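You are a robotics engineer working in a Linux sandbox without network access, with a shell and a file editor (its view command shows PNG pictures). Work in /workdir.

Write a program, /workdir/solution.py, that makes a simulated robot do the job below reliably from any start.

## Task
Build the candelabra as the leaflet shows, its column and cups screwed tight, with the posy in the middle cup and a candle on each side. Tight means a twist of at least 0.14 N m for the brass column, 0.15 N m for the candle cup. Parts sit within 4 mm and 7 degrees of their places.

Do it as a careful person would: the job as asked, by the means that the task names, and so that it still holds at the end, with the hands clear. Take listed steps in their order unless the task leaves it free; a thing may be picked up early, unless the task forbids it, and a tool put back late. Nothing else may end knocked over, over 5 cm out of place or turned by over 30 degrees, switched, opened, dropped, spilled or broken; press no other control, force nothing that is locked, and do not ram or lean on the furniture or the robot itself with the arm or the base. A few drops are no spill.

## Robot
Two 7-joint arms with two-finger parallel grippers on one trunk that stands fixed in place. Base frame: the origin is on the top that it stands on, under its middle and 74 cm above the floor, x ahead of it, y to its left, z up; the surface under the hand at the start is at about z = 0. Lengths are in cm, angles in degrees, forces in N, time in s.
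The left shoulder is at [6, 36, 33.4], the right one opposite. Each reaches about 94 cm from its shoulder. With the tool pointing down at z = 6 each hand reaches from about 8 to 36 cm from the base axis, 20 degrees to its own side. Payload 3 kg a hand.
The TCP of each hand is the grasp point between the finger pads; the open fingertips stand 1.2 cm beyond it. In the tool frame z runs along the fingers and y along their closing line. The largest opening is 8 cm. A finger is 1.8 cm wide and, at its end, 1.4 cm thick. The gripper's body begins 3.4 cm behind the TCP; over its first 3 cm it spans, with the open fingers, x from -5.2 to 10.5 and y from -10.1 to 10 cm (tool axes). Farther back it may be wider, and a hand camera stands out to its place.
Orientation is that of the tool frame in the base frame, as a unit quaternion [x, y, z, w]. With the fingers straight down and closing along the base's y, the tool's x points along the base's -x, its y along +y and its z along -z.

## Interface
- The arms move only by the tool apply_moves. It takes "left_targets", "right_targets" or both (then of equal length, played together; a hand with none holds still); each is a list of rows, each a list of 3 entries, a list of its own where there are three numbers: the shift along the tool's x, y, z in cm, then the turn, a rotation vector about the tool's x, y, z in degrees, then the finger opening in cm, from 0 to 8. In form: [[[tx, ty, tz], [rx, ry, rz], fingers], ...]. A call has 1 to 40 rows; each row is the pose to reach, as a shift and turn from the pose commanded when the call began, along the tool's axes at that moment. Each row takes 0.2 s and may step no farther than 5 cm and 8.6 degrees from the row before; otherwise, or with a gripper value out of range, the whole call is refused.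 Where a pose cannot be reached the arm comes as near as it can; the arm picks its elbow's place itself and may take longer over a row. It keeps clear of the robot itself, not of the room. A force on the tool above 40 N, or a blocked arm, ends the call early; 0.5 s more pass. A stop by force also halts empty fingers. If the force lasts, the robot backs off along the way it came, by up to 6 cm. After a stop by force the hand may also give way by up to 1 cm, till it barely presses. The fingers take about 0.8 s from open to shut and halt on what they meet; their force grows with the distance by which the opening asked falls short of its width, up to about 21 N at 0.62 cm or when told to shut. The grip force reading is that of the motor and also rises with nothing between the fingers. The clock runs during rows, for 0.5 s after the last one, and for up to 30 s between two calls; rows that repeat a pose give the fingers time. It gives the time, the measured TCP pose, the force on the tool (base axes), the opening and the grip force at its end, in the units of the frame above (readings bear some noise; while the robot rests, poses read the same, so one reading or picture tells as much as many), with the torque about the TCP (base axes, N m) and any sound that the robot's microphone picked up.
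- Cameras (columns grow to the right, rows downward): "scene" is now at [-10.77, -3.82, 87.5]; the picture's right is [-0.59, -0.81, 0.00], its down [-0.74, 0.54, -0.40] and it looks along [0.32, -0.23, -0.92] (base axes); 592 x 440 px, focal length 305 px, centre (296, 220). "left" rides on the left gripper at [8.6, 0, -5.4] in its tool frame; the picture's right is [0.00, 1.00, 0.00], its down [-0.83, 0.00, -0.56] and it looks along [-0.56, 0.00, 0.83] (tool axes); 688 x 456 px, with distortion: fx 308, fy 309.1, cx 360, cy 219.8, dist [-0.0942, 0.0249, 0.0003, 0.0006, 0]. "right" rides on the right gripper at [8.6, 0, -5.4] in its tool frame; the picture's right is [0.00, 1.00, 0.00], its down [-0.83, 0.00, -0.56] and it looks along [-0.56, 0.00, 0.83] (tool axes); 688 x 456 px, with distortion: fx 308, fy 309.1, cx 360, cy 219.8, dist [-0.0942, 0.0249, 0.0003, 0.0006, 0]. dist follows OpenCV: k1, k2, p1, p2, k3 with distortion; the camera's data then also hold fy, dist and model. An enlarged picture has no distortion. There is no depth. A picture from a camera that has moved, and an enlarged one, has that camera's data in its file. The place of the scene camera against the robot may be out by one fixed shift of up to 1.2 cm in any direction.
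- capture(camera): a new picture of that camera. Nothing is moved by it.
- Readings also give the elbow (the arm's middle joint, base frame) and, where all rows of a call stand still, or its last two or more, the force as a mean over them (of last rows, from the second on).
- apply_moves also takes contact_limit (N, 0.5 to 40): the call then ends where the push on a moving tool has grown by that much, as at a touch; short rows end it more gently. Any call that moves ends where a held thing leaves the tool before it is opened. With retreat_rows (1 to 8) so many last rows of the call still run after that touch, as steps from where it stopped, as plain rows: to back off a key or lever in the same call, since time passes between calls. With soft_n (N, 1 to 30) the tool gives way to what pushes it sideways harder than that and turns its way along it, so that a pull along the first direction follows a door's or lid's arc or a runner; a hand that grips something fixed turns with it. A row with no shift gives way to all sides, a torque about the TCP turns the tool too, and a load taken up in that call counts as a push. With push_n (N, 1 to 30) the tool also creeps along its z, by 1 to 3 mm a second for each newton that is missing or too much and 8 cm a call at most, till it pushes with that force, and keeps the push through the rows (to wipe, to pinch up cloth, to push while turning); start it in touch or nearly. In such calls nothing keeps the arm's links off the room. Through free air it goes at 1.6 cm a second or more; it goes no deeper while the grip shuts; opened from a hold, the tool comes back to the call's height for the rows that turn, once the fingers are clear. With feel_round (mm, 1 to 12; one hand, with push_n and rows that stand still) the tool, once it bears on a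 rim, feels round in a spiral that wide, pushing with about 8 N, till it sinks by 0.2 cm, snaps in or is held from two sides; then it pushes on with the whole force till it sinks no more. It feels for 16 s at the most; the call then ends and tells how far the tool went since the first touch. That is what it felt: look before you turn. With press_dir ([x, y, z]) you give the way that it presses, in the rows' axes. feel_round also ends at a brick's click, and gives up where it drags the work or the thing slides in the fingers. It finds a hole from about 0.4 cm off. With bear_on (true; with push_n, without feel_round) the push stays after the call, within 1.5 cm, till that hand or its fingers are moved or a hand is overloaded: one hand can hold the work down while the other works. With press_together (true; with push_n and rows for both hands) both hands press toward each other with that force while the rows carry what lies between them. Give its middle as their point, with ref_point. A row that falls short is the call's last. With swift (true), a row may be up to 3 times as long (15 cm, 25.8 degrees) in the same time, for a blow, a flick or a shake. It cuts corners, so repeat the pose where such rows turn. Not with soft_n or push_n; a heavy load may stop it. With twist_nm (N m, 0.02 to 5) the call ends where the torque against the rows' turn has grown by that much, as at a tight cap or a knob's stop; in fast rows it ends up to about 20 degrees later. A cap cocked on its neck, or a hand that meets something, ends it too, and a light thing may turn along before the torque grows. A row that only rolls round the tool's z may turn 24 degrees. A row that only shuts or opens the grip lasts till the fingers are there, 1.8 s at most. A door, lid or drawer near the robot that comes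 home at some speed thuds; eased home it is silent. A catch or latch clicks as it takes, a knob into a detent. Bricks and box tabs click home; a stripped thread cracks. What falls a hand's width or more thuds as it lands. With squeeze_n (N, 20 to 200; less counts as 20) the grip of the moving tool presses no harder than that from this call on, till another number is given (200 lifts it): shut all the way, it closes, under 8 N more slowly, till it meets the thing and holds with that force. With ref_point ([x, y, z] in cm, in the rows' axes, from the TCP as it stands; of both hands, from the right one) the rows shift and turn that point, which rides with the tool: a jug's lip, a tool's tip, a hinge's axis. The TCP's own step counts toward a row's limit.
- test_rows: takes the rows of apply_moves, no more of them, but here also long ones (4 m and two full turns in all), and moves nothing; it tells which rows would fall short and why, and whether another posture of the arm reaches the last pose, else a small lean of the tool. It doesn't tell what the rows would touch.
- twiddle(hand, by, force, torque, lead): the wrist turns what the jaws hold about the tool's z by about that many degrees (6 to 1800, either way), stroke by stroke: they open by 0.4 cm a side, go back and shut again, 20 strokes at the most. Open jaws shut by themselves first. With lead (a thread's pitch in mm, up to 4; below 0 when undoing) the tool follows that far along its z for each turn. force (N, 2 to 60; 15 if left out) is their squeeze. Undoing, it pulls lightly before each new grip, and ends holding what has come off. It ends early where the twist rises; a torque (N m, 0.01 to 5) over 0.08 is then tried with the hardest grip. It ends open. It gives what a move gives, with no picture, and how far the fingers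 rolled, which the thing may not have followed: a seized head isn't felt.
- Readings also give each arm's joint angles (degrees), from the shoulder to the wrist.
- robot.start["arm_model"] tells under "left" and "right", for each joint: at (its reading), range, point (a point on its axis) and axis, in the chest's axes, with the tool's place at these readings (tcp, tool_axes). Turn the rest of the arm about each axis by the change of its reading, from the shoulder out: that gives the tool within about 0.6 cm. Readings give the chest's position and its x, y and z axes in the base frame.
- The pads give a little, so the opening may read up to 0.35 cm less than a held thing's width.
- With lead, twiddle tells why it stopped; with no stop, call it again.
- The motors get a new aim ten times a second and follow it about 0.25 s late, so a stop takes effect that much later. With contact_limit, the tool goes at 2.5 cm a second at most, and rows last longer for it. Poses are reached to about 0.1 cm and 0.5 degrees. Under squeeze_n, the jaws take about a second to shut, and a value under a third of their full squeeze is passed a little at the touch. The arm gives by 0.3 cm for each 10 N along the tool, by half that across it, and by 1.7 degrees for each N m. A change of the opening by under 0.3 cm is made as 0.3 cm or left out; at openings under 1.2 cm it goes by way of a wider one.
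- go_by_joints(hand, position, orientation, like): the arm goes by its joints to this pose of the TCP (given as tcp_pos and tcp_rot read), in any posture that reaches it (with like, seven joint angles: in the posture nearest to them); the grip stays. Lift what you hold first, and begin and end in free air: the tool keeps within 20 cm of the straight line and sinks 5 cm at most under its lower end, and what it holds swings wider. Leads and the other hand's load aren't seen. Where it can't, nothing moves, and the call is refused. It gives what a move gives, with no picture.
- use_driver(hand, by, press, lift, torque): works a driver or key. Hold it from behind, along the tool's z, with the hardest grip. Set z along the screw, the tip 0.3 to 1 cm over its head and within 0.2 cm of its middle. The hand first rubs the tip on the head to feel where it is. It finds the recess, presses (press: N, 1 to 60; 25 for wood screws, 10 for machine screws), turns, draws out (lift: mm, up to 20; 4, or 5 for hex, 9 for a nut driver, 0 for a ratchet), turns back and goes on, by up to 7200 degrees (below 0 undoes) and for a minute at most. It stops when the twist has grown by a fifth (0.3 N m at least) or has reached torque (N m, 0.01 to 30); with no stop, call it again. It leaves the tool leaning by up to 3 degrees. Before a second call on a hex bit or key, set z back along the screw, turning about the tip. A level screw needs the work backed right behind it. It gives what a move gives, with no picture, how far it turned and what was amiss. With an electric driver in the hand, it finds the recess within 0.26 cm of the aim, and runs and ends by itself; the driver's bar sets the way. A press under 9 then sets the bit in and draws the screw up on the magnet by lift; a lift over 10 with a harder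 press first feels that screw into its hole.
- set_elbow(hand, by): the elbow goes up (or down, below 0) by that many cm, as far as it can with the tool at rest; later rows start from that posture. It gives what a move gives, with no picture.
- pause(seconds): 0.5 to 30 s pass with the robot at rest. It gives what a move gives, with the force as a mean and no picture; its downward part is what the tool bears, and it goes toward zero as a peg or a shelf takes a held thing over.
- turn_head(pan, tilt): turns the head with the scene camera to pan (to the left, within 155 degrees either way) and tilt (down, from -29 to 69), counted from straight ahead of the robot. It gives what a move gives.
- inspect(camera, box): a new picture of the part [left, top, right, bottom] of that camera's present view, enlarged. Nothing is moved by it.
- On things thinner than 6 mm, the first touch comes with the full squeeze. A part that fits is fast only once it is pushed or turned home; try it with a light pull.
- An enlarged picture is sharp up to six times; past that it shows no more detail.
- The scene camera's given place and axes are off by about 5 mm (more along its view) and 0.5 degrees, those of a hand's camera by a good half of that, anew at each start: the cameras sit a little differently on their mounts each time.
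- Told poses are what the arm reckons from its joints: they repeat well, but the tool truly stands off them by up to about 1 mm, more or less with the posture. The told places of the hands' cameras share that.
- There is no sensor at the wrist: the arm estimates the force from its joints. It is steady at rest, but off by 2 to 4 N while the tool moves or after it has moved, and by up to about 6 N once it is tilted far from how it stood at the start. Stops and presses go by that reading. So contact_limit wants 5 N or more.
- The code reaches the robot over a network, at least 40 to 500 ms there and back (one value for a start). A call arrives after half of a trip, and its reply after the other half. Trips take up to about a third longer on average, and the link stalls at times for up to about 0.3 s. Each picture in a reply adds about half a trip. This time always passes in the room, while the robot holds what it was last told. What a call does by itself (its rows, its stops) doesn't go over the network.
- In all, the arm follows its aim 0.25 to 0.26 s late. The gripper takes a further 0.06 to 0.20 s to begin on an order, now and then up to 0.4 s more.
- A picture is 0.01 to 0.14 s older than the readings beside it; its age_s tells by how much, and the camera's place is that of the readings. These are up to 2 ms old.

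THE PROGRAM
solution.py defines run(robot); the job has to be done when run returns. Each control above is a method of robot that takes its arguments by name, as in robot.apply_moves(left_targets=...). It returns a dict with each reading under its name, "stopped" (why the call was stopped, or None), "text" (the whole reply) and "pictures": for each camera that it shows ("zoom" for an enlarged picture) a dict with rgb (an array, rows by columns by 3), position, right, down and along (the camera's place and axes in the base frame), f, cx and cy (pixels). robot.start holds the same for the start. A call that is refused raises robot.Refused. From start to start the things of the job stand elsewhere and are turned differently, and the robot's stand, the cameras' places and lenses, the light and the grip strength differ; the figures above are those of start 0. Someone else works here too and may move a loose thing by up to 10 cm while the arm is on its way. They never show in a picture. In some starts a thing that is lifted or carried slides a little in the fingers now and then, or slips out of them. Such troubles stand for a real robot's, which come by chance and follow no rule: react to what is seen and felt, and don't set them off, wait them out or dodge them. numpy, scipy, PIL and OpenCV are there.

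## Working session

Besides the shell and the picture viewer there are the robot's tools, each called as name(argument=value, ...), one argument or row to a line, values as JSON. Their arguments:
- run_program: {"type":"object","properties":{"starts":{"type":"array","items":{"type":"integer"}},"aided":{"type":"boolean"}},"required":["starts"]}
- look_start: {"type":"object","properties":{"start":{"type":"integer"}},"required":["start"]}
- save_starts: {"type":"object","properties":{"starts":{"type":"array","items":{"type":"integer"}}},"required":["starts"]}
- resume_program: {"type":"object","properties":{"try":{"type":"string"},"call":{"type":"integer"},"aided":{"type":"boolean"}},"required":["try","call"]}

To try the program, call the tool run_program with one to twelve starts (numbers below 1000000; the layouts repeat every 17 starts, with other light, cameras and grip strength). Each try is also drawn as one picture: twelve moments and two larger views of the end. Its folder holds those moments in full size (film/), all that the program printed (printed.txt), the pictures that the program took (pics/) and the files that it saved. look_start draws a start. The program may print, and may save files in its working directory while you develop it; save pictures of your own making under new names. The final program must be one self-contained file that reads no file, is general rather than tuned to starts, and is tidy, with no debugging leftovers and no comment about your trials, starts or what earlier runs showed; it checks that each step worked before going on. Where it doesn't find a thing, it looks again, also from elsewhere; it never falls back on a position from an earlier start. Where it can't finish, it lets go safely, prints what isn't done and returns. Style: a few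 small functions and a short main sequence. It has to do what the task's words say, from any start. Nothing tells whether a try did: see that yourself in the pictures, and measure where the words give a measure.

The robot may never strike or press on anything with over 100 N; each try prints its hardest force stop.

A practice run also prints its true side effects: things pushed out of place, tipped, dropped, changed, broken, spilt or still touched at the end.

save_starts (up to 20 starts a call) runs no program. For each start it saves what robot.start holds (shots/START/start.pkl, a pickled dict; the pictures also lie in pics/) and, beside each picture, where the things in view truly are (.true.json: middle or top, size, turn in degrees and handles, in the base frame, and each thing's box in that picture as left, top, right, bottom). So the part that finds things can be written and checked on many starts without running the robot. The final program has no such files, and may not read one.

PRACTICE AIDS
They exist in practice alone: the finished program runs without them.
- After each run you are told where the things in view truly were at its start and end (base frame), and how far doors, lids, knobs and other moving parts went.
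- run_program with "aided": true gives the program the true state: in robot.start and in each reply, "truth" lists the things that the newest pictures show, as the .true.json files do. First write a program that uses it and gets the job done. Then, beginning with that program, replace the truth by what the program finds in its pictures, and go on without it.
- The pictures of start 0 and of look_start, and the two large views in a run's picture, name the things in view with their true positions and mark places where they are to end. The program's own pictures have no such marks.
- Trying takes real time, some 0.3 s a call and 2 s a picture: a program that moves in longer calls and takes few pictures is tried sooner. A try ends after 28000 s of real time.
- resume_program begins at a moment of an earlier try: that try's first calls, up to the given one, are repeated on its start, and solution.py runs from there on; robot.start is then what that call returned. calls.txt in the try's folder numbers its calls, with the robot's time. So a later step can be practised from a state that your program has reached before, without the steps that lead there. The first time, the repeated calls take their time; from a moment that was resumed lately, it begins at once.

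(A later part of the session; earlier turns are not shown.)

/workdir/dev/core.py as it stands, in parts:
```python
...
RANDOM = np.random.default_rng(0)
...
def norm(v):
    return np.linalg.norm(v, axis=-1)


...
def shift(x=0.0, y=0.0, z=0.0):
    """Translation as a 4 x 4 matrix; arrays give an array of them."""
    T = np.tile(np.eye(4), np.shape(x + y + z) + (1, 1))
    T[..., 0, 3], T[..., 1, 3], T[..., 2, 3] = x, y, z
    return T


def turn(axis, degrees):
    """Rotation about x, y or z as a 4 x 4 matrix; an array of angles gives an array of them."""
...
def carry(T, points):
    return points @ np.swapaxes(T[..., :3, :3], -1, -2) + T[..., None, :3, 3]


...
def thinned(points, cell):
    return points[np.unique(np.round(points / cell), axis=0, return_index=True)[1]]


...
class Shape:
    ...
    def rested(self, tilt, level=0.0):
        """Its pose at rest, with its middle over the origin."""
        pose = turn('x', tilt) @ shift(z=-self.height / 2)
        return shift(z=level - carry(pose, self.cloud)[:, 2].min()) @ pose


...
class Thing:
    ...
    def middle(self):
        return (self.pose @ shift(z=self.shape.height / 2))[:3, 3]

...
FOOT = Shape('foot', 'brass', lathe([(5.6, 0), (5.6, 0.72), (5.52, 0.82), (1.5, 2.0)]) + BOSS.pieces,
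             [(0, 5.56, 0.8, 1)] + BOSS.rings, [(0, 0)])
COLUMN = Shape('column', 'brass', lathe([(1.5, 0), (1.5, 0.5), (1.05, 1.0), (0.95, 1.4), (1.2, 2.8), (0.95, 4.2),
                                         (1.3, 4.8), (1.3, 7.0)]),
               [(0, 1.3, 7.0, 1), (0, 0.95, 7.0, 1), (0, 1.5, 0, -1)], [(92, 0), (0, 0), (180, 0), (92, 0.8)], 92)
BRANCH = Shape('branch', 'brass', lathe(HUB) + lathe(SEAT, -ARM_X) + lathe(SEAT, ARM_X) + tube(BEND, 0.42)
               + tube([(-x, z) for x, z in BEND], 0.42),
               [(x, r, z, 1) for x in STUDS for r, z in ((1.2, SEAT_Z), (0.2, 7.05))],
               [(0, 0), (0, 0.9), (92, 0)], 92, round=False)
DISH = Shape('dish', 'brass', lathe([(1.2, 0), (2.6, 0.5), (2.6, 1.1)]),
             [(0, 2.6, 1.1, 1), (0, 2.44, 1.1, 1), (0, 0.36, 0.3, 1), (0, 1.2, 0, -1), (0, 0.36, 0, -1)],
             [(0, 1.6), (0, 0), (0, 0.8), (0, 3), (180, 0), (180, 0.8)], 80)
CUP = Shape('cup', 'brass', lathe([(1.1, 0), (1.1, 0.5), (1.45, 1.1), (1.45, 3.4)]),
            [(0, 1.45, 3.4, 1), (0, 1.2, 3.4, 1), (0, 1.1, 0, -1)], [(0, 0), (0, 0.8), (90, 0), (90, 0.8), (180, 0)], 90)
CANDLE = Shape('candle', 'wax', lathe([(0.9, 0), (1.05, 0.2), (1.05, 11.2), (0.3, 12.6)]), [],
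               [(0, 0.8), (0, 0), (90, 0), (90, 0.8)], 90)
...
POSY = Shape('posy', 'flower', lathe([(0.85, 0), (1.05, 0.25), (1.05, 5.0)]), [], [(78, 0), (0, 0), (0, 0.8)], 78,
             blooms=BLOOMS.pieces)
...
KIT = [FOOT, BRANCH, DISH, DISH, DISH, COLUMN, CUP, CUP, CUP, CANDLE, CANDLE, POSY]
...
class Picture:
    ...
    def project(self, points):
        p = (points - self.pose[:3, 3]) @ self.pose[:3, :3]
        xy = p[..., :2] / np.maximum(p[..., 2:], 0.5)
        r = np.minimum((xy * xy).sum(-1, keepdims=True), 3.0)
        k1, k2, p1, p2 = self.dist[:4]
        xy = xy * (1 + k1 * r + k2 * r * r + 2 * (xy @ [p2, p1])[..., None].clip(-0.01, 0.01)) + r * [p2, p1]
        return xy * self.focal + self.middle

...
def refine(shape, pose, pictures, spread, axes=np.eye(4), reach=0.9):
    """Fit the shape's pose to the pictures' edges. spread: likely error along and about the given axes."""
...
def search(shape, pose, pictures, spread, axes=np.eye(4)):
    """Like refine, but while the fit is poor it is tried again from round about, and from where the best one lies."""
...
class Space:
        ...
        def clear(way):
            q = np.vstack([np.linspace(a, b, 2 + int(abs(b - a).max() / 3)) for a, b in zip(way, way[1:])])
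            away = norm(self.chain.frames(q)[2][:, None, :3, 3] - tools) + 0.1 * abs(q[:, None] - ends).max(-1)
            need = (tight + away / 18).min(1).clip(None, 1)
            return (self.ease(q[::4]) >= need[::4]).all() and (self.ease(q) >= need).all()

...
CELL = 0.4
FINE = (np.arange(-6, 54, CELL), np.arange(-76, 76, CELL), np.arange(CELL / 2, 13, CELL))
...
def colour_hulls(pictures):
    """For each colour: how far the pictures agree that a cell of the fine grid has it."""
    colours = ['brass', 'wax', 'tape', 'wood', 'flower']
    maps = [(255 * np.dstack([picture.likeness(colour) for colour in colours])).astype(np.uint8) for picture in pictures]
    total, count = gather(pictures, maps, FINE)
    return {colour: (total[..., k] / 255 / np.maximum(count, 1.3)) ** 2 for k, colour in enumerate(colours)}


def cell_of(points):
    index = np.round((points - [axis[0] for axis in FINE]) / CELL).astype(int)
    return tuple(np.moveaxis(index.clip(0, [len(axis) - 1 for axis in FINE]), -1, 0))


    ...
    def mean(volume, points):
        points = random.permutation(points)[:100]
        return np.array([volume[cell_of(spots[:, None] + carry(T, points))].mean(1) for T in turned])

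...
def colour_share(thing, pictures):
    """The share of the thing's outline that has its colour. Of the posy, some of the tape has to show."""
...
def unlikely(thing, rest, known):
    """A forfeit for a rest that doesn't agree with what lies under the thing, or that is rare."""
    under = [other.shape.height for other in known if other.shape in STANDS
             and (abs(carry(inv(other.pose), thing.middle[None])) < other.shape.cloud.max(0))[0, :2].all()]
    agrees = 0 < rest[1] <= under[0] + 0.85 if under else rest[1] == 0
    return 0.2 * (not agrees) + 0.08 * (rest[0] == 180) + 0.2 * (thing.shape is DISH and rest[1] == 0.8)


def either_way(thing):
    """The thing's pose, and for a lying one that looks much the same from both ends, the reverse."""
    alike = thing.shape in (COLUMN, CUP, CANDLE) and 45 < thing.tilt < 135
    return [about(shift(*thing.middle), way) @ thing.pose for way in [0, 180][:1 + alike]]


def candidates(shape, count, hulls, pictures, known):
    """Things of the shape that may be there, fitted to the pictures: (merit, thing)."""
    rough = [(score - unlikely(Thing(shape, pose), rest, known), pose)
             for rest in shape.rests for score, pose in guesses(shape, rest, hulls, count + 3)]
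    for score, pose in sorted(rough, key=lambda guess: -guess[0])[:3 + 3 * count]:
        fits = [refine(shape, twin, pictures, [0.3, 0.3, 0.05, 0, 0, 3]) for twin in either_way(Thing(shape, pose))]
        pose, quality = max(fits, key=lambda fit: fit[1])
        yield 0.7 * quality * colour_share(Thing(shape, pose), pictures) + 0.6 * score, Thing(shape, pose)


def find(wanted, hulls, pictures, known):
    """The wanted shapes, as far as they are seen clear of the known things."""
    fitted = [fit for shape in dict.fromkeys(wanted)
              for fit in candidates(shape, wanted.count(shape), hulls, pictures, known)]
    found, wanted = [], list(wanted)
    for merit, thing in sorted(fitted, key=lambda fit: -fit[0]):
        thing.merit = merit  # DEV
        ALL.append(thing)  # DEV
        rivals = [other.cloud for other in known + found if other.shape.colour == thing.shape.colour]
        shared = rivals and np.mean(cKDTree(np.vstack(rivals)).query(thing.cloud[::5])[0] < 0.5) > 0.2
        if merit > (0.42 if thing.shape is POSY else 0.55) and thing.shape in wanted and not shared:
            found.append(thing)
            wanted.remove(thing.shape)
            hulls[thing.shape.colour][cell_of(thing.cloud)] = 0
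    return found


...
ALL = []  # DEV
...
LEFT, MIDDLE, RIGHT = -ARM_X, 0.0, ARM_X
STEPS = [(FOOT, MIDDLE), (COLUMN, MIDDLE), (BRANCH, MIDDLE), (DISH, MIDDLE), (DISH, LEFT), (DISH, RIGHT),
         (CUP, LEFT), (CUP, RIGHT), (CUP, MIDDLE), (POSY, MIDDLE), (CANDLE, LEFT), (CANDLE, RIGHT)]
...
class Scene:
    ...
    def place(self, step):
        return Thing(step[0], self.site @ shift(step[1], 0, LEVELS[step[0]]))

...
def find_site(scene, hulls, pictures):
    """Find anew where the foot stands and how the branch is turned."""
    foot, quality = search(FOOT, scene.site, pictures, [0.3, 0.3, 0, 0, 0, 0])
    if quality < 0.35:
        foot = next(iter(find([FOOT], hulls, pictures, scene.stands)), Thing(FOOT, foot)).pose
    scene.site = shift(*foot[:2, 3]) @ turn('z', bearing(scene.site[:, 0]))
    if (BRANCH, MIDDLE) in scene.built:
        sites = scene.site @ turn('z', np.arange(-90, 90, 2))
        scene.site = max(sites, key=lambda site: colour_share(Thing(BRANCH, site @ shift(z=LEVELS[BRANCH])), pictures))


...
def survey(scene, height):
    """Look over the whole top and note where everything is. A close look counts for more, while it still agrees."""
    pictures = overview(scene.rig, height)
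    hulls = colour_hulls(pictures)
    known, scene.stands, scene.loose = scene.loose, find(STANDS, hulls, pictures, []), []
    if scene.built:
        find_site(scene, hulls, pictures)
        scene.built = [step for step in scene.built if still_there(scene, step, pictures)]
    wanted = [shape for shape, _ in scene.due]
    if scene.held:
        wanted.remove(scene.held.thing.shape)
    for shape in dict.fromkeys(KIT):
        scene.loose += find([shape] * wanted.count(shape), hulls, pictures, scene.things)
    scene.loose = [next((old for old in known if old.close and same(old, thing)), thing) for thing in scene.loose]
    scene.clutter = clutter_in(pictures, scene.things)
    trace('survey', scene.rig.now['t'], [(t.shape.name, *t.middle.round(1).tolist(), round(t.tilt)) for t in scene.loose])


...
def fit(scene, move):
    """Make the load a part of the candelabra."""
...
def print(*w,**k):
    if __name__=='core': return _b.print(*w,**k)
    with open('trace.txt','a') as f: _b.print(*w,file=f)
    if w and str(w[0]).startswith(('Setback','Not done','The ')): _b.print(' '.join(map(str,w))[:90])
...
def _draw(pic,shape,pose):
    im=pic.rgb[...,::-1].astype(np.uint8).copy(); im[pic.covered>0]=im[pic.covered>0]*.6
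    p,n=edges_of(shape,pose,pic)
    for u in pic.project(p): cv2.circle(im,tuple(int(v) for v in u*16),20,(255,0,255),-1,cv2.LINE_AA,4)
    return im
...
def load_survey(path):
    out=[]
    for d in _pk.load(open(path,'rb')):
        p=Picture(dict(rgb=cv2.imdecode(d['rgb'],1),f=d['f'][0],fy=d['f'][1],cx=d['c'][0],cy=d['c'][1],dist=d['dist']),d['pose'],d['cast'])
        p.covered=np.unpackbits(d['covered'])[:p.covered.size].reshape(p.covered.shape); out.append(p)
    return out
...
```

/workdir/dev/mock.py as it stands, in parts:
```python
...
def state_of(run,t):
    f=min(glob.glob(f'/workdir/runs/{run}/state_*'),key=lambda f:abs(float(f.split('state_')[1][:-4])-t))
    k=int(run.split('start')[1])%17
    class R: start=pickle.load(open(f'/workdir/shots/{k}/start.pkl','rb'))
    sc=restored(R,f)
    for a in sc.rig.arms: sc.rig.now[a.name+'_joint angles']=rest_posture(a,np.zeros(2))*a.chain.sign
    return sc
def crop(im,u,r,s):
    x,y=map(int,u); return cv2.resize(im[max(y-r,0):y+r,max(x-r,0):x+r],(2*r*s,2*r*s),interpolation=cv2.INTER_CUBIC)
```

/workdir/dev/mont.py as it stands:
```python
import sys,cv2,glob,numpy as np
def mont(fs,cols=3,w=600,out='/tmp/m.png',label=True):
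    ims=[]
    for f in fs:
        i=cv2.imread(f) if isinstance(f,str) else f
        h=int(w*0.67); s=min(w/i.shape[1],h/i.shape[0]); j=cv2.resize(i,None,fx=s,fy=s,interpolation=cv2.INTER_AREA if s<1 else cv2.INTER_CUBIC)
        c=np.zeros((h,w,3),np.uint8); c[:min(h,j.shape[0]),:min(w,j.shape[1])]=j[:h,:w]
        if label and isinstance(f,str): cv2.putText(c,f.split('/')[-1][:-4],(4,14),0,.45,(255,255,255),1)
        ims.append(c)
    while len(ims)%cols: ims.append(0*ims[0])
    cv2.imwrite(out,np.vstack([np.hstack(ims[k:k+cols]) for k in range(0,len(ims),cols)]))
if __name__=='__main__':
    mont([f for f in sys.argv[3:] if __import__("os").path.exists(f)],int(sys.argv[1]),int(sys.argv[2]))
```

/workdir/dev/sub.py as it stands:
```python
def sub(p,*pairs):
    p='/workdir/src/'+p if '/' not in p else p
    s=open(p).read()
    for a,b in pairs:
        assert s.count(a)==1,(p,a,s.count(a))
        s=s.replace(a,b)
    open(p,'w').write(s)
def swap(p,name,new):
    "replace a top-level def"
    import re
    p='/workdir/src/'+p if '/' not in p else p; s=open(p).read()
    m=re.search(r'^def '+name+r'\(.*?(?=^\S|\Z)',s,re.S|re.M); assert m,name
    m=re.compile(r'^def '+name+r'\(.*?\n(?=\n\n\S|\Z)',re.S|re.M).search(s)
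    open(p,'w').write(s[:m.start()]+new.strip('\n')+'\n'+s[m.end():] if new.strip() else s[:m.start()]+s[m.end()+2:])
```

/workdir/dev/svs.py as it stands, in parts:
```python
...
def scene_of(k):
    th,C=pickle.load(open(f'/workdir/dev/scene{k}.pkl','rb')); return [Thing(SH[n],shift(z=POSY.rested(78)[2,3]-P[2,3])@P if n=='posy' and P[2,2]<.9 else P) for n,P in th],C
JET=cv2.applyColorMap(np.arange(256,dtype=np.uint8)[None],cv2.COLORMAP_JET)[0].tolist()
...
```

View /tmp/m.png

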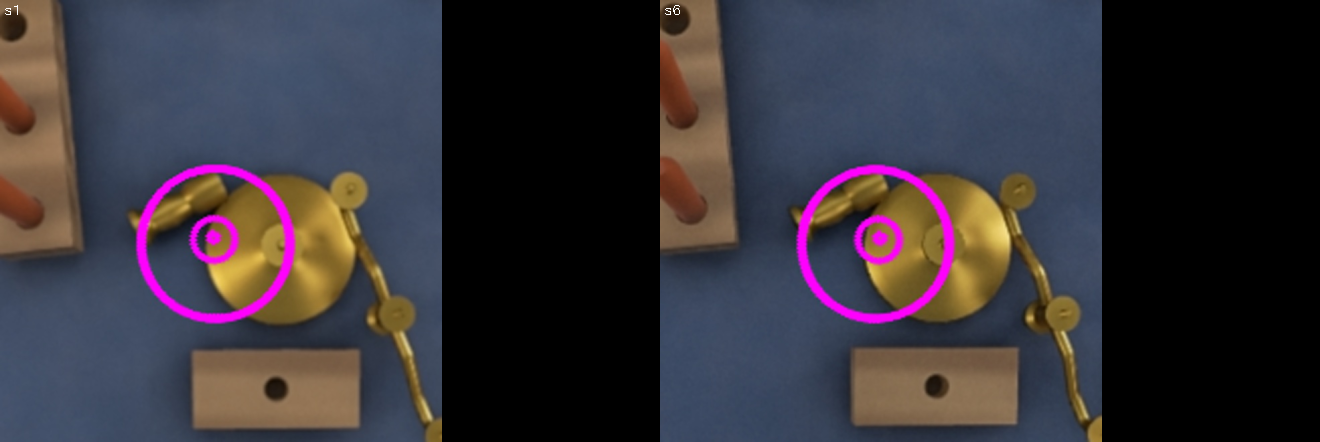

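```bash
cd /workdir && cat > /tmp/p.py <<'EOF'
import sys; sys.path.insert(0,'/workdir/dev')
from sub import *
sub('i_scene.py',
("""    foot, quality = search(FOOT, scene.site, pictures, [0.3, 0.3, 0, 0, 0, 0])
    if quality < 0.35:
        foot = next(iter(find([FOOT], hulls, pictures, scene.stands)), Thing(FOOT, foot)).pose
""","""    places = [scene.site] + [foot.pose for foot in find([FOOT], hulls, pictures, scene.stands)]
    fits = [refine(FOOT, place, pictures, [0.3, 0.3, 0, 0, 0, 0]) for place in places]
    foot = max(fits, key=lambda fit: fit[1] * colour_share(Thing(FOOT, fit[0]), pictures))[0]
"""))
EOF
python3 /tmp/p.py; ./build; ls runs/038_start46/survey*; cat > /tmp/e4.py <<'EOF'
from why import *
import core
core.trace=lambda *w:None
f=sorted(glob.glob('runs/038_start46/survey*'))[-1]
sc=state_of('038_start46',2000); ps=load_survey(f)
hulls=colour_hulls(ps); core.ALL.clear()
find([BRANCH],hulls,ps,sc.things); print([(t.middle.round(1),round(t.tilt),round(t.merit,2)) for t in core.ALL])
for k in (0,1,6):
    p=ps[k]; im=core._draw(p,BRANCH,core.ALL[0].pose); cv2.imwrite(f'/tmp/s{k}.jpg',crop(im,p.project(np.array([40.,-2,1])),110,2))
EOF
./py /tmp/e4.py;  python3 dev/mont.py 3 440 /tmp/s0.jpg /tmp/s1.jpg /tmp/s6.jpg; dev/lg 038_start46 200 360 700 | cut -c1-170 | head -50
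```

```text
runs/038_start46/survey_0066.pkl
runs/038_start46/survey_0510.pkl
runs/038_start46/survey_0691.pkl
runs/038_start46/survey_0759.pkl
runs/038_start46/survey_0823.pkl
runs/038_start46/survey_0890.pkl
[(array([25.1,  0.5,  1.3]), 92, np.float64(0.5)), (array([40.6, -2. ,  1.3]), 92, np.float64(0.46)), (array([31.1, 26. ,  1.3]), 92, np.float64(0.37)), (array([24.1, 19.9,  4.4]), 0, np.float64(0.31)), (array([38.6, 20.8,  4.4]), 0, np.float64(0.31)), (array([23.6, 26.2,  1.3]), 92, np.float64(0.28))]
[ 361] yaw 37.0 [22.3, -3.0, 6.1] 0 err [-0.03 0.12 0.08]
[ 361] MOVE branch [ 41.2 -11.9 3.6] right lean 15 z4.3 -> 0.0 cost 5.8 cpu 136
[ 366] look branch [ 41.08 -11.77 3.53] moved [-0.07 0.13 -0.03] 0.0deg q 0.96 x 0.91 err [0.08 0.03 0.03]
[ 371] gap 1.78 1.8
[ 376] load branch [22.38 -2.95 16.76] moved [ 0.11 -0.08 0.54] 11.6deg q 0.69 x 1.78 err [-0.42 0.55 1.06]
[ 378] support column [22.27 -2.87 6.15] moved [-0. -0. 0.05] 0.0deg q 0.88 x 0.00 err [-0.03 0.13 0.05]
[ 378] load branch [18.26 -2.86 16.27] moved [-0. 0.01 0.05] 0.4deg q 0.73 x 1.78 err [-0.34 0.34 1.27]
[ 383] lowered 3.29 [ 2.2 0.5 -1. ] row 4 (right hand): touch
[ 385] lowered 3.29 [ 1.7 0.2 -2.5] row 4 (right hand): touch
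[ 402] felt [-0.07 0.09 3.25] None
[ 406] support column [22.17 -2.84 6.14] moved [-0.09 0.03 0.04] 0.1deg q 0.85 x 0.00 err [-0.13 0.16 0.04]
[ 406] load branch [18.26 -2.85 16.29] moved [-0.01 0.02 0.07] 0.7deg q 0.75 x 1.78 err [-0.34 0.35 1.29]
[ 411] lowered 3.34 [ 0.3 -0.9 -1.2] row 3 (right hand): touch
[ 412] lowered 3.31 [ 0.2 -0.5 -1.9] row 4 (right hand): touch
[ 424] felt [-0.3 0.42 2.1 ] row 2 (right hand): it sank and bears again, or is held from two sides
[ 428] support column [22.28 -2.8 6.13] moved [0.11 0.04 0.03] 0.1deg q 0.90 x 0.00 err [-0.02 0.2 0.03]
[ 428] load branch [18.24 -2.75 16.51] moved [-0.03 0.12 0.28] 4.7deg q 0.71 x 1.78 err [-0.26 0.55 1.51]
[ 434] lowered 3.27 [ 0.5 -0.5 0.5] row 6 (right hand): touch
[ 435] lowered 3.31 [ 0.6 0.1 -2.2] row 4 (right hand): touch
[ 452] felt [-0.28 -0.05 3.27] None
Setback: the branch does not go into its place
[ 510] survey 510.5 [('dish', 30.9, 26.9, 2.1, 0), ('dish', 23.9, 26.5, 2.2, 0), ('dish', 37.9, 27.3, 2.1, 0), ('cup', 28.5, 8.0, 1.7, 0), ('cup', 24.4, 19.6, 2.5, 0), ('
[ 510] MOVE branch [ 41.1 -11.8 3.5] right lean 15 z4.3 -> 0.0 cost 10.4 cpu 156
[ 525] load branch [22.23 -2.57 17.47] moved [-0.16 0.27 0.34] 0.4deg q 0.37 x 1.78 err [-0.67 0.93 1.47]
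[ 528] support column [22.24 -2.89 6.11] moved [-0.13 0.06 0.01] 0.0deg q 0.80 x 0.00 err [-0.06 0.11 0.01]
[ 528] load branch [18.39 -2.94 16.5 ] moved [0.01 0.01 0.27] 5.5deg q 0.69 x 1.78 err [-0.41 0.66 1.5 ]
[ 533] lowered 3.37 [-0.7 1.2 -1.7] row 5 (right hand): touch
[ 534] lowered 3.38 [-0.5 0.2 -3.2] row 3 (right hand): touch
[ 551] felt [-0.37 0.64 3.27] None
[ 555] support column [22.34 -2.83 6.1 ] moved [ 0.09 0.06 -0. ] 0.1deg q 0.68 x 0.00 err [ 0.04 0.17 -0. ]
[ 555] load branch [18.67 -3.25 16.14] moved [ 0.3 -0.3 -0.08] 7.3deg q 0.44 x 1.76 err [-0.03 0.25 1.14]
[ 561] lowered 3.32 [-0.3 0.8 -0.5] row 4 (right hand): touch
[ 562] lowered 3.34 [ 0.5 0.9 -2.8] row 3 (right hand): touch
[ 579] felt [-0.2 0.17 3.28] None
[ 583] support column [22.3 -2.88 6.12] moved [-0.03 -0.04 0.02] 0.0deg q 0.25 x 0.00 err [-0. 0.12 0.02]
[ 585] support column [18.88 -2.56 6.2 ] moved [-3.45 0.27 0.1 ] 0.0deg q 0.39 x 0.00 err [-3.42 0.44 0.1 ]
[ 586] support column [22.31 -2.91 6.12] moved [-0.02 -0.07 0.02] 0.0deg q 0.26 x 0.00 err [0.01 0.09 0.02]
Setback: the column is not where it was seen
 >> go_by_joints heard: thud
Setback: the branch slipped from the fingers
[ 692] survey 691.9 [('dish', 30.9, 26.9, 2.1, 0), ('dish', 23.9, 26.4, 2.1, 0), ('dish', 37.9, 27.2, 2.2, 0), ('cup', 28.4, 8.1, 1.7, 0), ('cup', 38.3, 20.5, 2.5, 0), ('
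Setback: no branch is seen
```

View /tmp/m.png

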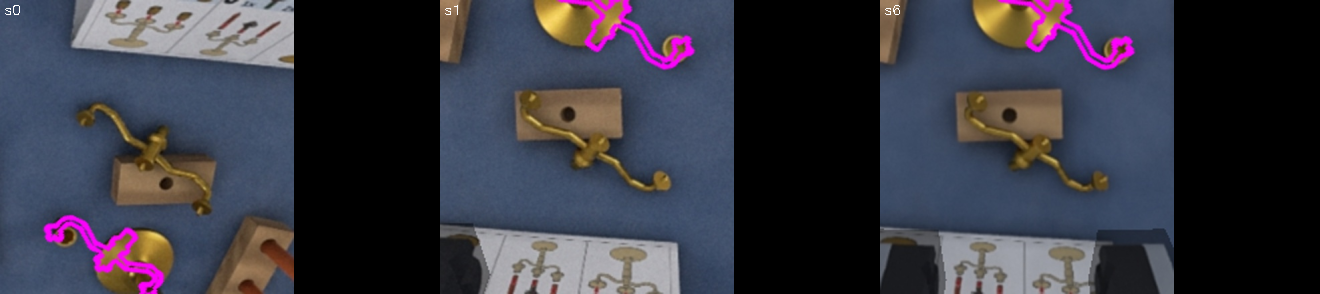

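```bash
cd /workdir && cat > /tmp/p.py <<'EOF'
import sys; sys.path.insert(0,'/workdir/dev')
from sub import *
swap('h_find.py','guesses','''def climb(rate, pose, middle):
    """The best rated pose near the given one, shifted and turned any way about the middle."""
    for spread in np.repeat([1.0, 0.6, 0.3, 0.15], 3):
        x = RANDOM.normal(0, spread, (6, 250)) * (np.arange(250) > 0)
        turned = turn('x', 14 * x[3]) @ turn('y', 14 * x[4]) @ turn('z', 10 * x[5])
        tries = pose @ shift(*0.7 * x[:3] + middle[:, None]) @ turned @ shift(*-middle)
        pose = tries[np.argmax(rate(tries))]
    return rate(pose), pose


def guesses(shape, rest, hulls, count, askew):
    """The poses at one kind of rest, or askew near it, that best match the hull of the shape's colour: (score, pose)."""
    random, hull, pose = np.random.default_rng(0), hulls[shape.colour], shape.rested(*rest)
    body = carry(pose, shape.cloud)
    box = random.uniform(body.min(0) - 1.2, body.max(0) + 1.2, (8000, 3))
    beside = cKDTree(body[:, :2]).query(box[:, :2])[0] > 0.45
    shell = box[beside & (cKDTree(body).query(box)[0] < 1.1) & (box[:, 2] > rest[1] + 0.2)]
    heart = body[np.argmin(norm(body - body.mean(0)))]
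    body, shell, stem = (random.permutation(points)[:100] for points in (body, shell, carry(pose, shape.body)))

    def rate(moves):
        score = hull[cell_of(carry(moves, body))].mean(-1) - hull[cell_of(carry(moves, shell))].mean(-1)
        if shape is POSY:
            score *= 1 + 0.7 * hulls['tape'][cell_of(carry(moves, stem))].mean(-1)
        return score + askew * carry(moves, body)[..., 2].min(-1).clip(None, 0)

    strong = np.argwhere(hull[:, :, cell_of(heart)[2]] > 0.3)
    spots = np.column_stack([FINE[0][strong[:, 0]], FINE[1][strong[:, 1]], np.zeros(len(strong))])
    spots = thinned(spots, 0.8 if len(spots) > 4000 else CELL / 2)
    upright = rest[0] % 180 == 0
    yaws = [0.0] if upright and shape.round else np.arange(0, 180 if upright else 360, 10 if shape.round else 4)
    turned = turn('z', yaws) @ shift(-heart[0], -heart[1])
    score, found = np.array([rate(shift(*spots.T) @ T) for T in turned]), []
    while len(found) < count and score.size and score.max() > 0.25 - 0.1 * askew:
        i, k = np.unravel_index(np.argmax(score), score.shape)
        move = shift(*spots[k]) @ turned[i]
        found.append(climb(rate, move, heart) if askew else (score[i, k], move))
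        score[:, norm(spots - spots[k]) < max(2, np.ptp(body[:, 0]) / 3)] = 0
    return [(score, move @ pose) for score, move in found]
''')
swap('h_find.py','candidates','''def candidates(shape, count, hulls, pictures, known, askew):
    """Things of the shape that may be there, fitted to the pictures: (merit, thing)."""
    rests = [(tilt, 1.2) for tilt in {tilt for tilt, _ in shape.rests}] if askew else shape.rests
    rough = [(score - (0.25 if askew else unlikely(Thing(shape, pose), rest, known)), pose)
             for rest in rests for score, pose in guesses(shape, rest, hulls, count + 3, askew)]
    spread = [0.3, 0.3, 0.4, 6, 6, 4] if askew else [0.3, 0.3, 0.05, 0, 0, 3]
    for score, pose in sorted(rough, key=lambda guess: -guess[0])[:3 + 3 * count]:
        fits = [refine(shape, twin, pictures, spread) for twin in either_way(Thing(shape, pose))]
        pose, quality = max(fits, key=lambda fit: fit[1])
        yield 0.7 * quality * colour_share(Thing(shape, pose), pictures) + 0.6 * score, Thing(shape, pose)
''')
EOF
python3 /tmp/p.py; ./build; cat > /tmp/e4.py <<'EOF'
from why import *
import core
core.trace=lambda *w:None
def go(run,f,shapes,ims):
    t=float(f.split('_')[-1][:-4]); sc=state_of(run,t); ps=load_survey(f)
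    hulls=colour_hulls(ps)
    for sh in shapes:
        for askew in (False,True):
            t0=time.time(); c=sorted(candidates(sh,1,hulls,ps,list(sc.stands),askew),key=lambda c:-c[0])
            print(run,sh.name,askew,'%.0fs'%(time.time()-t0),[(*t.middle.round(1).tolist(),round(t.tilt),round(float(m),2)) for m,t in c[:5]],flush=True)
        if ims:
            for k in (0,1,6):
                p=ps[k]; im=core._draw(p,sh,c[0][1].pose); cv2.imwrite(f'/tmp/s{k}.jpg',crop(im,p.project(c[0][1].middle),80,3))
if sys.argv[1]=='0': go('038_start46',sorted(glob.glob('runs/038_start46/survey*'))[-1],[BRANCH],1); go('038_start49',sorted(glob.glob('runs/038_start49/survey*'))[-1],[CUP,DISH],0)
else: go('038_start41','runs/038_start41/survey_0199.pkl',[COLUMN,BRANCH,DISH,CUP,CANDLE,POSY],0)
EOF
./py /tmp/e4.py 0 > /tmp/o0 & ./py /tmp/e4.py 1; wait; cat /tmp/o0;  python3 dev/mont.py 3 480 /tmp/s0.jpg /tmp/s1.jpg /tmp/s6.jpg; grep survey runs/038_start49/trace.txt | tail -1
```

```text
038_start41 column False 2s [(22.8, -1.3, 1.4, 92, 0.83), (31.1, 14.2, 3.5, 0, 0.64), (21.9, 3.7, 1.4, 92, 0.63), (31.0, 14.0, 3.5, 180, 0.58), (29.7, 7.4, 1.4, 92, 0.49)]
038_start41 column True 2s [(22.8, -1.3, 1.3, 94, 0.75), (31.0, 14.0, 3.8, 10, 0.55), (31.1, 14.1, 3.1, 174, 0.52), (36.3, 24.7, 3.7, 175, 0.45), (29.7, 27.0, 3.8, 171, 0.44)]
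038_start41 branch False 5s [(31.0, 13.8, 3.5, 0, 0.84), (31.2, 13.7, 4.4, 0, 0.54), (22.8, 10.5, 3.5, 0, 0.42), (36.1, 24.7, 4.4, 0, 0.4), (22.7, -1.0, 1.3, 92, 0.37)]
038_start41 branch True 4s [(31.0, 13.8, 3.3, 1, 0.71), (36.0, 25.0, 2.8, 10, 0.4), (39.2, 30.8, 2.2, 107, 0.32), (31.9, 33.2, 2.9, 96, 0.32), (22.9, 10.4, 3.1, 6, 0.29)]
038_start41 dish False 2s [(38.5, 30.6, 2.1, 0, 0.84), (31.9, 33.0, 2.1, 0, 0.83), (38.5, 30.6, 1.4, 0, 0.83), (31.9, 33.1, 1.4, 0, 0.81), (25.3, 35.7, 2.1, 0, 0.8)]
038_start41 dish True 2s [(38.4, 30.6, 1.8, 11, 0.88), (38.5, 30.7, 2.2, 168, 0.84), (31.9, 33.1, 2.3, 169, 0.84), (31.9, 33.0, 1.7, 5, 0.84), (25.3, 35.7, 2.0, 3, 0.81)]
038_start41 cup False 1s [(3.6, 19.8, 1.7, 0, 0.84), (36.1, 24.4, 2.5, 0, 0.8), (38.3, 29.9, 2.2, 90, 0.78), (3.1, 20.0, 1.4, 90, 0.75), (29.4, 27.0, 2.2, 90, 0.69)]
038_start41 cup True 1s [(3.5, 19.9, 1.8, 155, 0.78), (36.1, 24.4, 2.4, 5, 0.7), (38.2, 29.9, 2.2, 107, 0.69), (36.2, 24.8, 2.5, 164, 0.68), (29.5, 27.1, 2.5, 163, 0.63)]
038_start41 candle False 0s [(23.3, -11.9, 7.1, 0, 0.7), (16.5, -12.5, 7.1, 0, 0.69), (23.3, -11.9, 6.3, 0, 0.54), (16.4, -12.5, 6.3, 0, 0.51)]
038_start41 candle True 0s [(16.8, -12.2, 8.6, 6, 0.58), (23.6, -11.5, 8.5, 6, 0.56)]
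038_start41 posy False 2s [(5.8, -13.2, 4.7, 0, 0.59), (5.9, -12.5, 5.5, 0, 0.52), (3.1, -27.6, 1.9, 78, 0.34), (-1.8, -28.6, 1.9, 78, 0.3), (48.4, -4.7, 1.9, 78, 0.29)]
038_start41 posy True 2s [(5.1, -13.3, 4.7, 24, 0.45), (2.7, -27.5, 2.3, 68, 0.26), (5.7, -15.1, 5.8, 74, 0.25), (34.9, 63.1, 2.8, 94, 0.19), (26.2, 62.8, 2.9, 74, 0.16)]
038_start46 branch False 5s [(25.1, 0.5, 1.3, 92, 0.5), (40.6, -2.0, 1.3, 92, 0.46), (31.1, 26.0, 1.3, 92, 0.37), (24.1, 19.9, 4.4, 0, 0.31), (38.6, 20.8, 4.4, 0, 0.31)]
038_start46 branch True 4s [(40.3, -1.8, 2.3, 51, 0.76), (40.3, -1.8, 2.3, 51, 0.73), (31.4, 27.6, 2.5, 97, 0.36), (23.6, 26.4, 2.7, 111, 0.29), (38.2, 20.5, 3.3, 9, 0.26)]
038_start49 cup False 2s [(27.8, 9.3, 1.7, 0, 0.72), (16.6, 2.9, 1.4, 90, 0.69), (27.8, 9.2, 1.7, 180, 0.68), (17.6, 3.4, 1.7, 180, 0.65), (17.4, 3.6, 1.7, 0, 0.61)]
038_start49 cup True 2s [(27.7, 9.2, 1.7, 7, 0.61), (27.8, 9.5, 1.8, 174, 0.61), (17.5, 3.3, 1.8, 178, 0.54), (16.9, 2.7, 1.4, 99, 0.54), (27.6, 9.3, 1.9, 70, 0.53)]
038_start49 dish False 2s [(17.2, 2.4, 0.5, 0, 0.89), (17.2, 2.3, 0.6, 180, 0.87), (29.0, 3.1, 0.6, 0, 0.65), (27.6, -1.3, 0.6, 0, 0.59), (29.3, 0.5, 0.6, 0, 0.57)]
038_start49 dish True 1s [(17.3, 2.3, 0.2, 2, 0.79), (17.1, 2.4, 0.6, 179, 0.77), (17.2, 2.4, 0.6, 179, 0.77), (28.9, 4.1, 2.3, 141, 0.6), (28.9, 5.0, 2.5, 119, 0.59)]
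[ 1845]   survey 1845.4 [('candle', 25.9, -15.5, 7.1, 0)]
```

View /tmp/m.png

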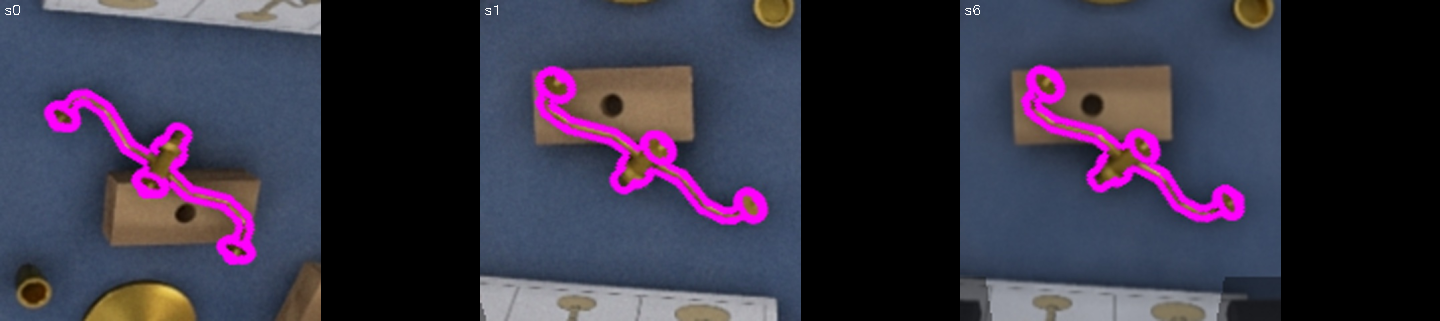

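```bash
cd /workdir && cat > /tmp/p.py <<'EOF'
import sys; sys.path.insert(0,'/workdir/dev')
from sub import *
sub('h_find.py',("def find(wanted, hulls, pictures, known):","def find(wanted, hulls, pictures, known, askew=False):"),
("hulls, pictures, known)]\n    found, wanted","hulls, pictures, known, askew)]\n    found, wanted"),
("if merit > (0.42 if thing.shape is POSY else 0.55) and","if merit > (0.42 if thing.shape is POSY else 0.55) - 0.05 * askew and"))
sub('i_scene.py',("""    for shape in dict.fromkeys(KIT):
        scene.loose += find([shape] * wanted.count(shape), hulls, pictures, scene.things)
""","""    for askew, shape in itertools.product((False, True), dict.fromkeys(KIT)):
        missing = wanted.count(shape) - sum(thing.shape is shape for thing in scene.loose)
        scene.loose += find([shape] * missing, hulls, pictures, scene.things, askew)
"""))
EOF
python3 /tmp/p.py; ./build; cat > /tmp/e4.py <<'EOF'
from why import *
import core
core.trace=lambda *w:None
for run in sorted(glob.glob('runs/03[78]_start*'))[int(sys.argv[1])::2]:
    run=run[5:]; fs=sorted(glob.glob(f'runs/{run}/survey_*'))
    for f in fs[1:][-1:]:
        t=float(f.split('_')[-1][:-4]); sc=state_of(run,t)
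        if (BRANCH,MIDDLE) not in sc.built: continue
        ps=load_survey(f); o=[]
        for step in STEPS[3:9]:
            pose,q=refine(step[0],sc.place(step).pose,ps,[.3,.3,.2,2,2,0]); o.append('%s%s %.2f/%.2f'%('+' if step in sc.built else '-',step[0].name[0],q,colour_share(Thing(step[0],pose),ps)))
        print(run,t,*o)
EOF
./py /tmp/e4.py 0 > /tmp/o0 & ./py /tmp/e4.py 1; wait; cat /tmp/o0; dev/lg 038_start49 200 0 3000 | grep -n "Setback\|look cup\|MOVE cup\|survey" | cut -c1-200 | head -30
```

```text
037_start2 1338.0 +d 0.85/0.76 +d 0.81/0.73 +d 0.87/0.74 +c 0.74/0.56 +c 0.77/0.59 +c 0.79/0.59
037_start4 1928.0 +d 0.75/0.70 +d 0.77/0.79 +d 0.74/0.73 +c 0.74/0.59 +c 0.75/0.56 +c 0.75/0.56
037_start9 1320.0 +d 0.85/0.69 +d 0.84/0.70 +d 0.81/0.74 +c 0.75/0.55 +c 0.56/0.49 +c 0.80/0.47
038_start39 1655.0 +d 0.71/0.77 +d 0.75/0.63 +d 0.76/0.76 +c 0.66/0.53 +c 0.66/0.61 +c 0.70/0.65
038_start44 1839.0 +d 0.68/0.66 +d 0.81/0.71 +d 0.79/0.66 +c 0.75/0.57 +c 0.68/0.46 +c 0.62/0.51
038_start49 1845.0 +d 0.82/0.67 +d 0.39/0.33 +d 0.86/0.81 +c 0.38/0.38 +c 0.77/0.87 +c 0.68/0.49
037_start0 1702.0 +d 0.72/0.66 +d 0.78/0.64 +d 0.43/0.54 +c 0.70/0.46 +c 0.50/0.49 +c 0.70/0.55
037_start13 1491.0 +d 0.79/0.68 +d 0.79/0.75 +d 0.33/0.51 +c 0.44/0.62 +c 0.24/0.30 +c 0.67/0.49
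037_start16 1664.0 +d 0.81/0.68 +d 0.85/0.70 +d 0.46/0.68 +c 0.77/0.52 +c 0.55/0.63 +c 0.65/0.64
037_start3 1542.0 +d 0.70/0.75 +d 0.75/0.77 +d 0.75/0.58 +c 0.68/0.55 +c 0.71/0.39 +c 0.69/0.55
038_start35 1543.0 +d 0.78/0.68 +d 0.83/0.62 +d 0.81/0.70 +c 0.73/0.47 +c 0.74/0.54 +c 0.80/0.51
038_start40 910.0 -d 0.35/0.40 -d 0.22/0.25 -d 0.35/0.42 -c 0.30/0.34 -c 0.44/0.50 -c 0.37/0.37
038_start42 1490.0 +d 0.84/0.78 +d 0.84/0.83 +d 0.85/0.78 +c 0.80/0.68 +c 0.77/0.59 +c 0.77/0.61
038_start45 949.0 +d 0.89/0.94 -d 0.28/0.36 -d 0.26/0.34 -c 0.34/0.44 -c 0.39/0.37 -c 0.46/0.85
038_start48 1742.0 +d 0.73/0.65 +d 0.77/0.73 +d 0.72/0.70 +c 0.62/0.52 +c 0.66/0.49 +c 0.67/0.51
3:[ 70] survey 70.4 [('foot', 10.8, 9.5, 1.7, 0), ('branch', 17.7, -4.9, 3.5, 0), ('dish', 36.7, 32.1, 2.1, 0), ('dish', 29.6, 32.7, 2.1, 0), ('dish', 22.5, 33.3, 2.1, 0), ('column', 13.8, 18.9, 1.4, 
7:Setback: the foot is not where it was seen
8:[ 180] survey 180.5 [('foot', 12.3, 3.0, 1.7, 0), ('branch', 17.8, -5.0, 3.6, 0), ('dish', 36.6, 32.2, 2.1, 0), ('dish', 29.5, 32.7, 2.1, 0), ('dish', 22.6, 33.3, 2.2, 0), ('column', 13.7, 18.8, 1.4
118:[ 673] MOVE cup [36. 25.3 2.5] left lean 0 z2.5 -> -8.8 cost 3.1 cpu 313
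119:[ 695] look cup [36.12 25.31 2.55] moved [0.09 0.03 0.05] 0.0deg q 0.95 x 0.86 err [ 0.02 -0.09 0.05]
137:Setback: the cup is not in its place
140:[ 809] survey 808.7 [('cup', -3.3, 7.4, 1.4, 90), ('cup', 22.1, 26.5, 2.5, 0), ('candle', 26.1, -15.4, 7.1, 0), ('candle', 32.8, -14.6, 7.1, 0), ('posy', 7.8, -21.4, 1.9, 78)]
141:[ 809] MOVE cup [22.1 26.5 2.5] right lean 0 z2.5 -> 8.8 cost 3.0 cpu 343
143:[ 841] look cup [22.17 26.54 2.51] moved [0.11 0.02 0.02] 0.0deg q 0.99 x 0.75 err [-0.03 0.04 0.01]
187:Setback: no way to bring a cup to its place
189:[ 1074] survey 1074.5 [('cup', -3.1, 7.5, 1.4, 90), ('candle', 26.1, -15.5, 7.1, 0), ('candle', 32.9, -14.7, 7.1, 0), ('posy', 8.0, -21.5, 1.9, 78)]
190:Setback: no way to bring a cup to its place
192:[ 1156] survey 1156.4 [('cup', -3.3, 7.4, 1.5, 90), ('candle', 26.1, -15.4, 7.1, 0), ('candle', 32.9, -14.6, 7.1, 0), ('posy', 7.9, -21.4, 1.9, 78)]
193:[ 1156] MOVE cup [-3.3 7.4 1.5] left lean 63 z2.4 -> ('station', array([22. , 16.5, 3. ])) cost 19.5 cpu 496
195:[ 1210] look cup [-2.75 7.3 1.46] moved [ 0.53 -0.06 0.01] 1.2deg q 0.21 x 0.81 err [ 0.35 -0.3 -0.04]
196:Setback: the cup is not where it was seen
199:[ 1277] survey 1277.4 [('cup', -3.3, 7.5, 1.5, 90), ('candle', 26.2, -15.2, 7.1, 0), ('candle', 32.9, -14.7, 7.1, 0), ('posy', 7.8, -21.5, 1.9, 78)]
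200:[ 1277] MOVE cup [-3.3 7.5 1.5] left lean 129 z1.9 -> ('station', array([22.2, 16.7, 2.2])) cost 10.3 cpu 527
201:[ 1327] look cup [-3.12 7.57 1.6 ] moved [0.21 0.08 0.14] 1.5deg q 0.97 x 0.89 err [-0.02 -0.03 0.1 ]
207:[ 1375] MOVE cup [22. 16.5 1.4] right lean 70 z2.3 -> ('station', array([14.2, 13.3, 2.7])) cost 22.4 cpu 549
209:[ 1417] look cup [21.75 16.76 1.43] moved [-0.25 0.26 -0.02] 0.6deg q 0.95 x 0.64 err [-0.05 0.06 -0.07]
215:[ 1442] MOVE cup [14.2 13.3 1.7] right lean 0 z2.5 -> 0.0 cost 8.2 cpu 556
216:[ 1452] look cup [14.67 13.6 1.71] moved [0.47 0.28 0.01] 0.0deg q 0.85 x 0.82 err [-0.03 0. 0.01]
290:Setback: the cup is not where it was seen
292:[ 1845] survey 1845.4 [('candle', 25.9, -15.5, 7.1, 0)]
298:Setback: the cup is not where it was seen
```

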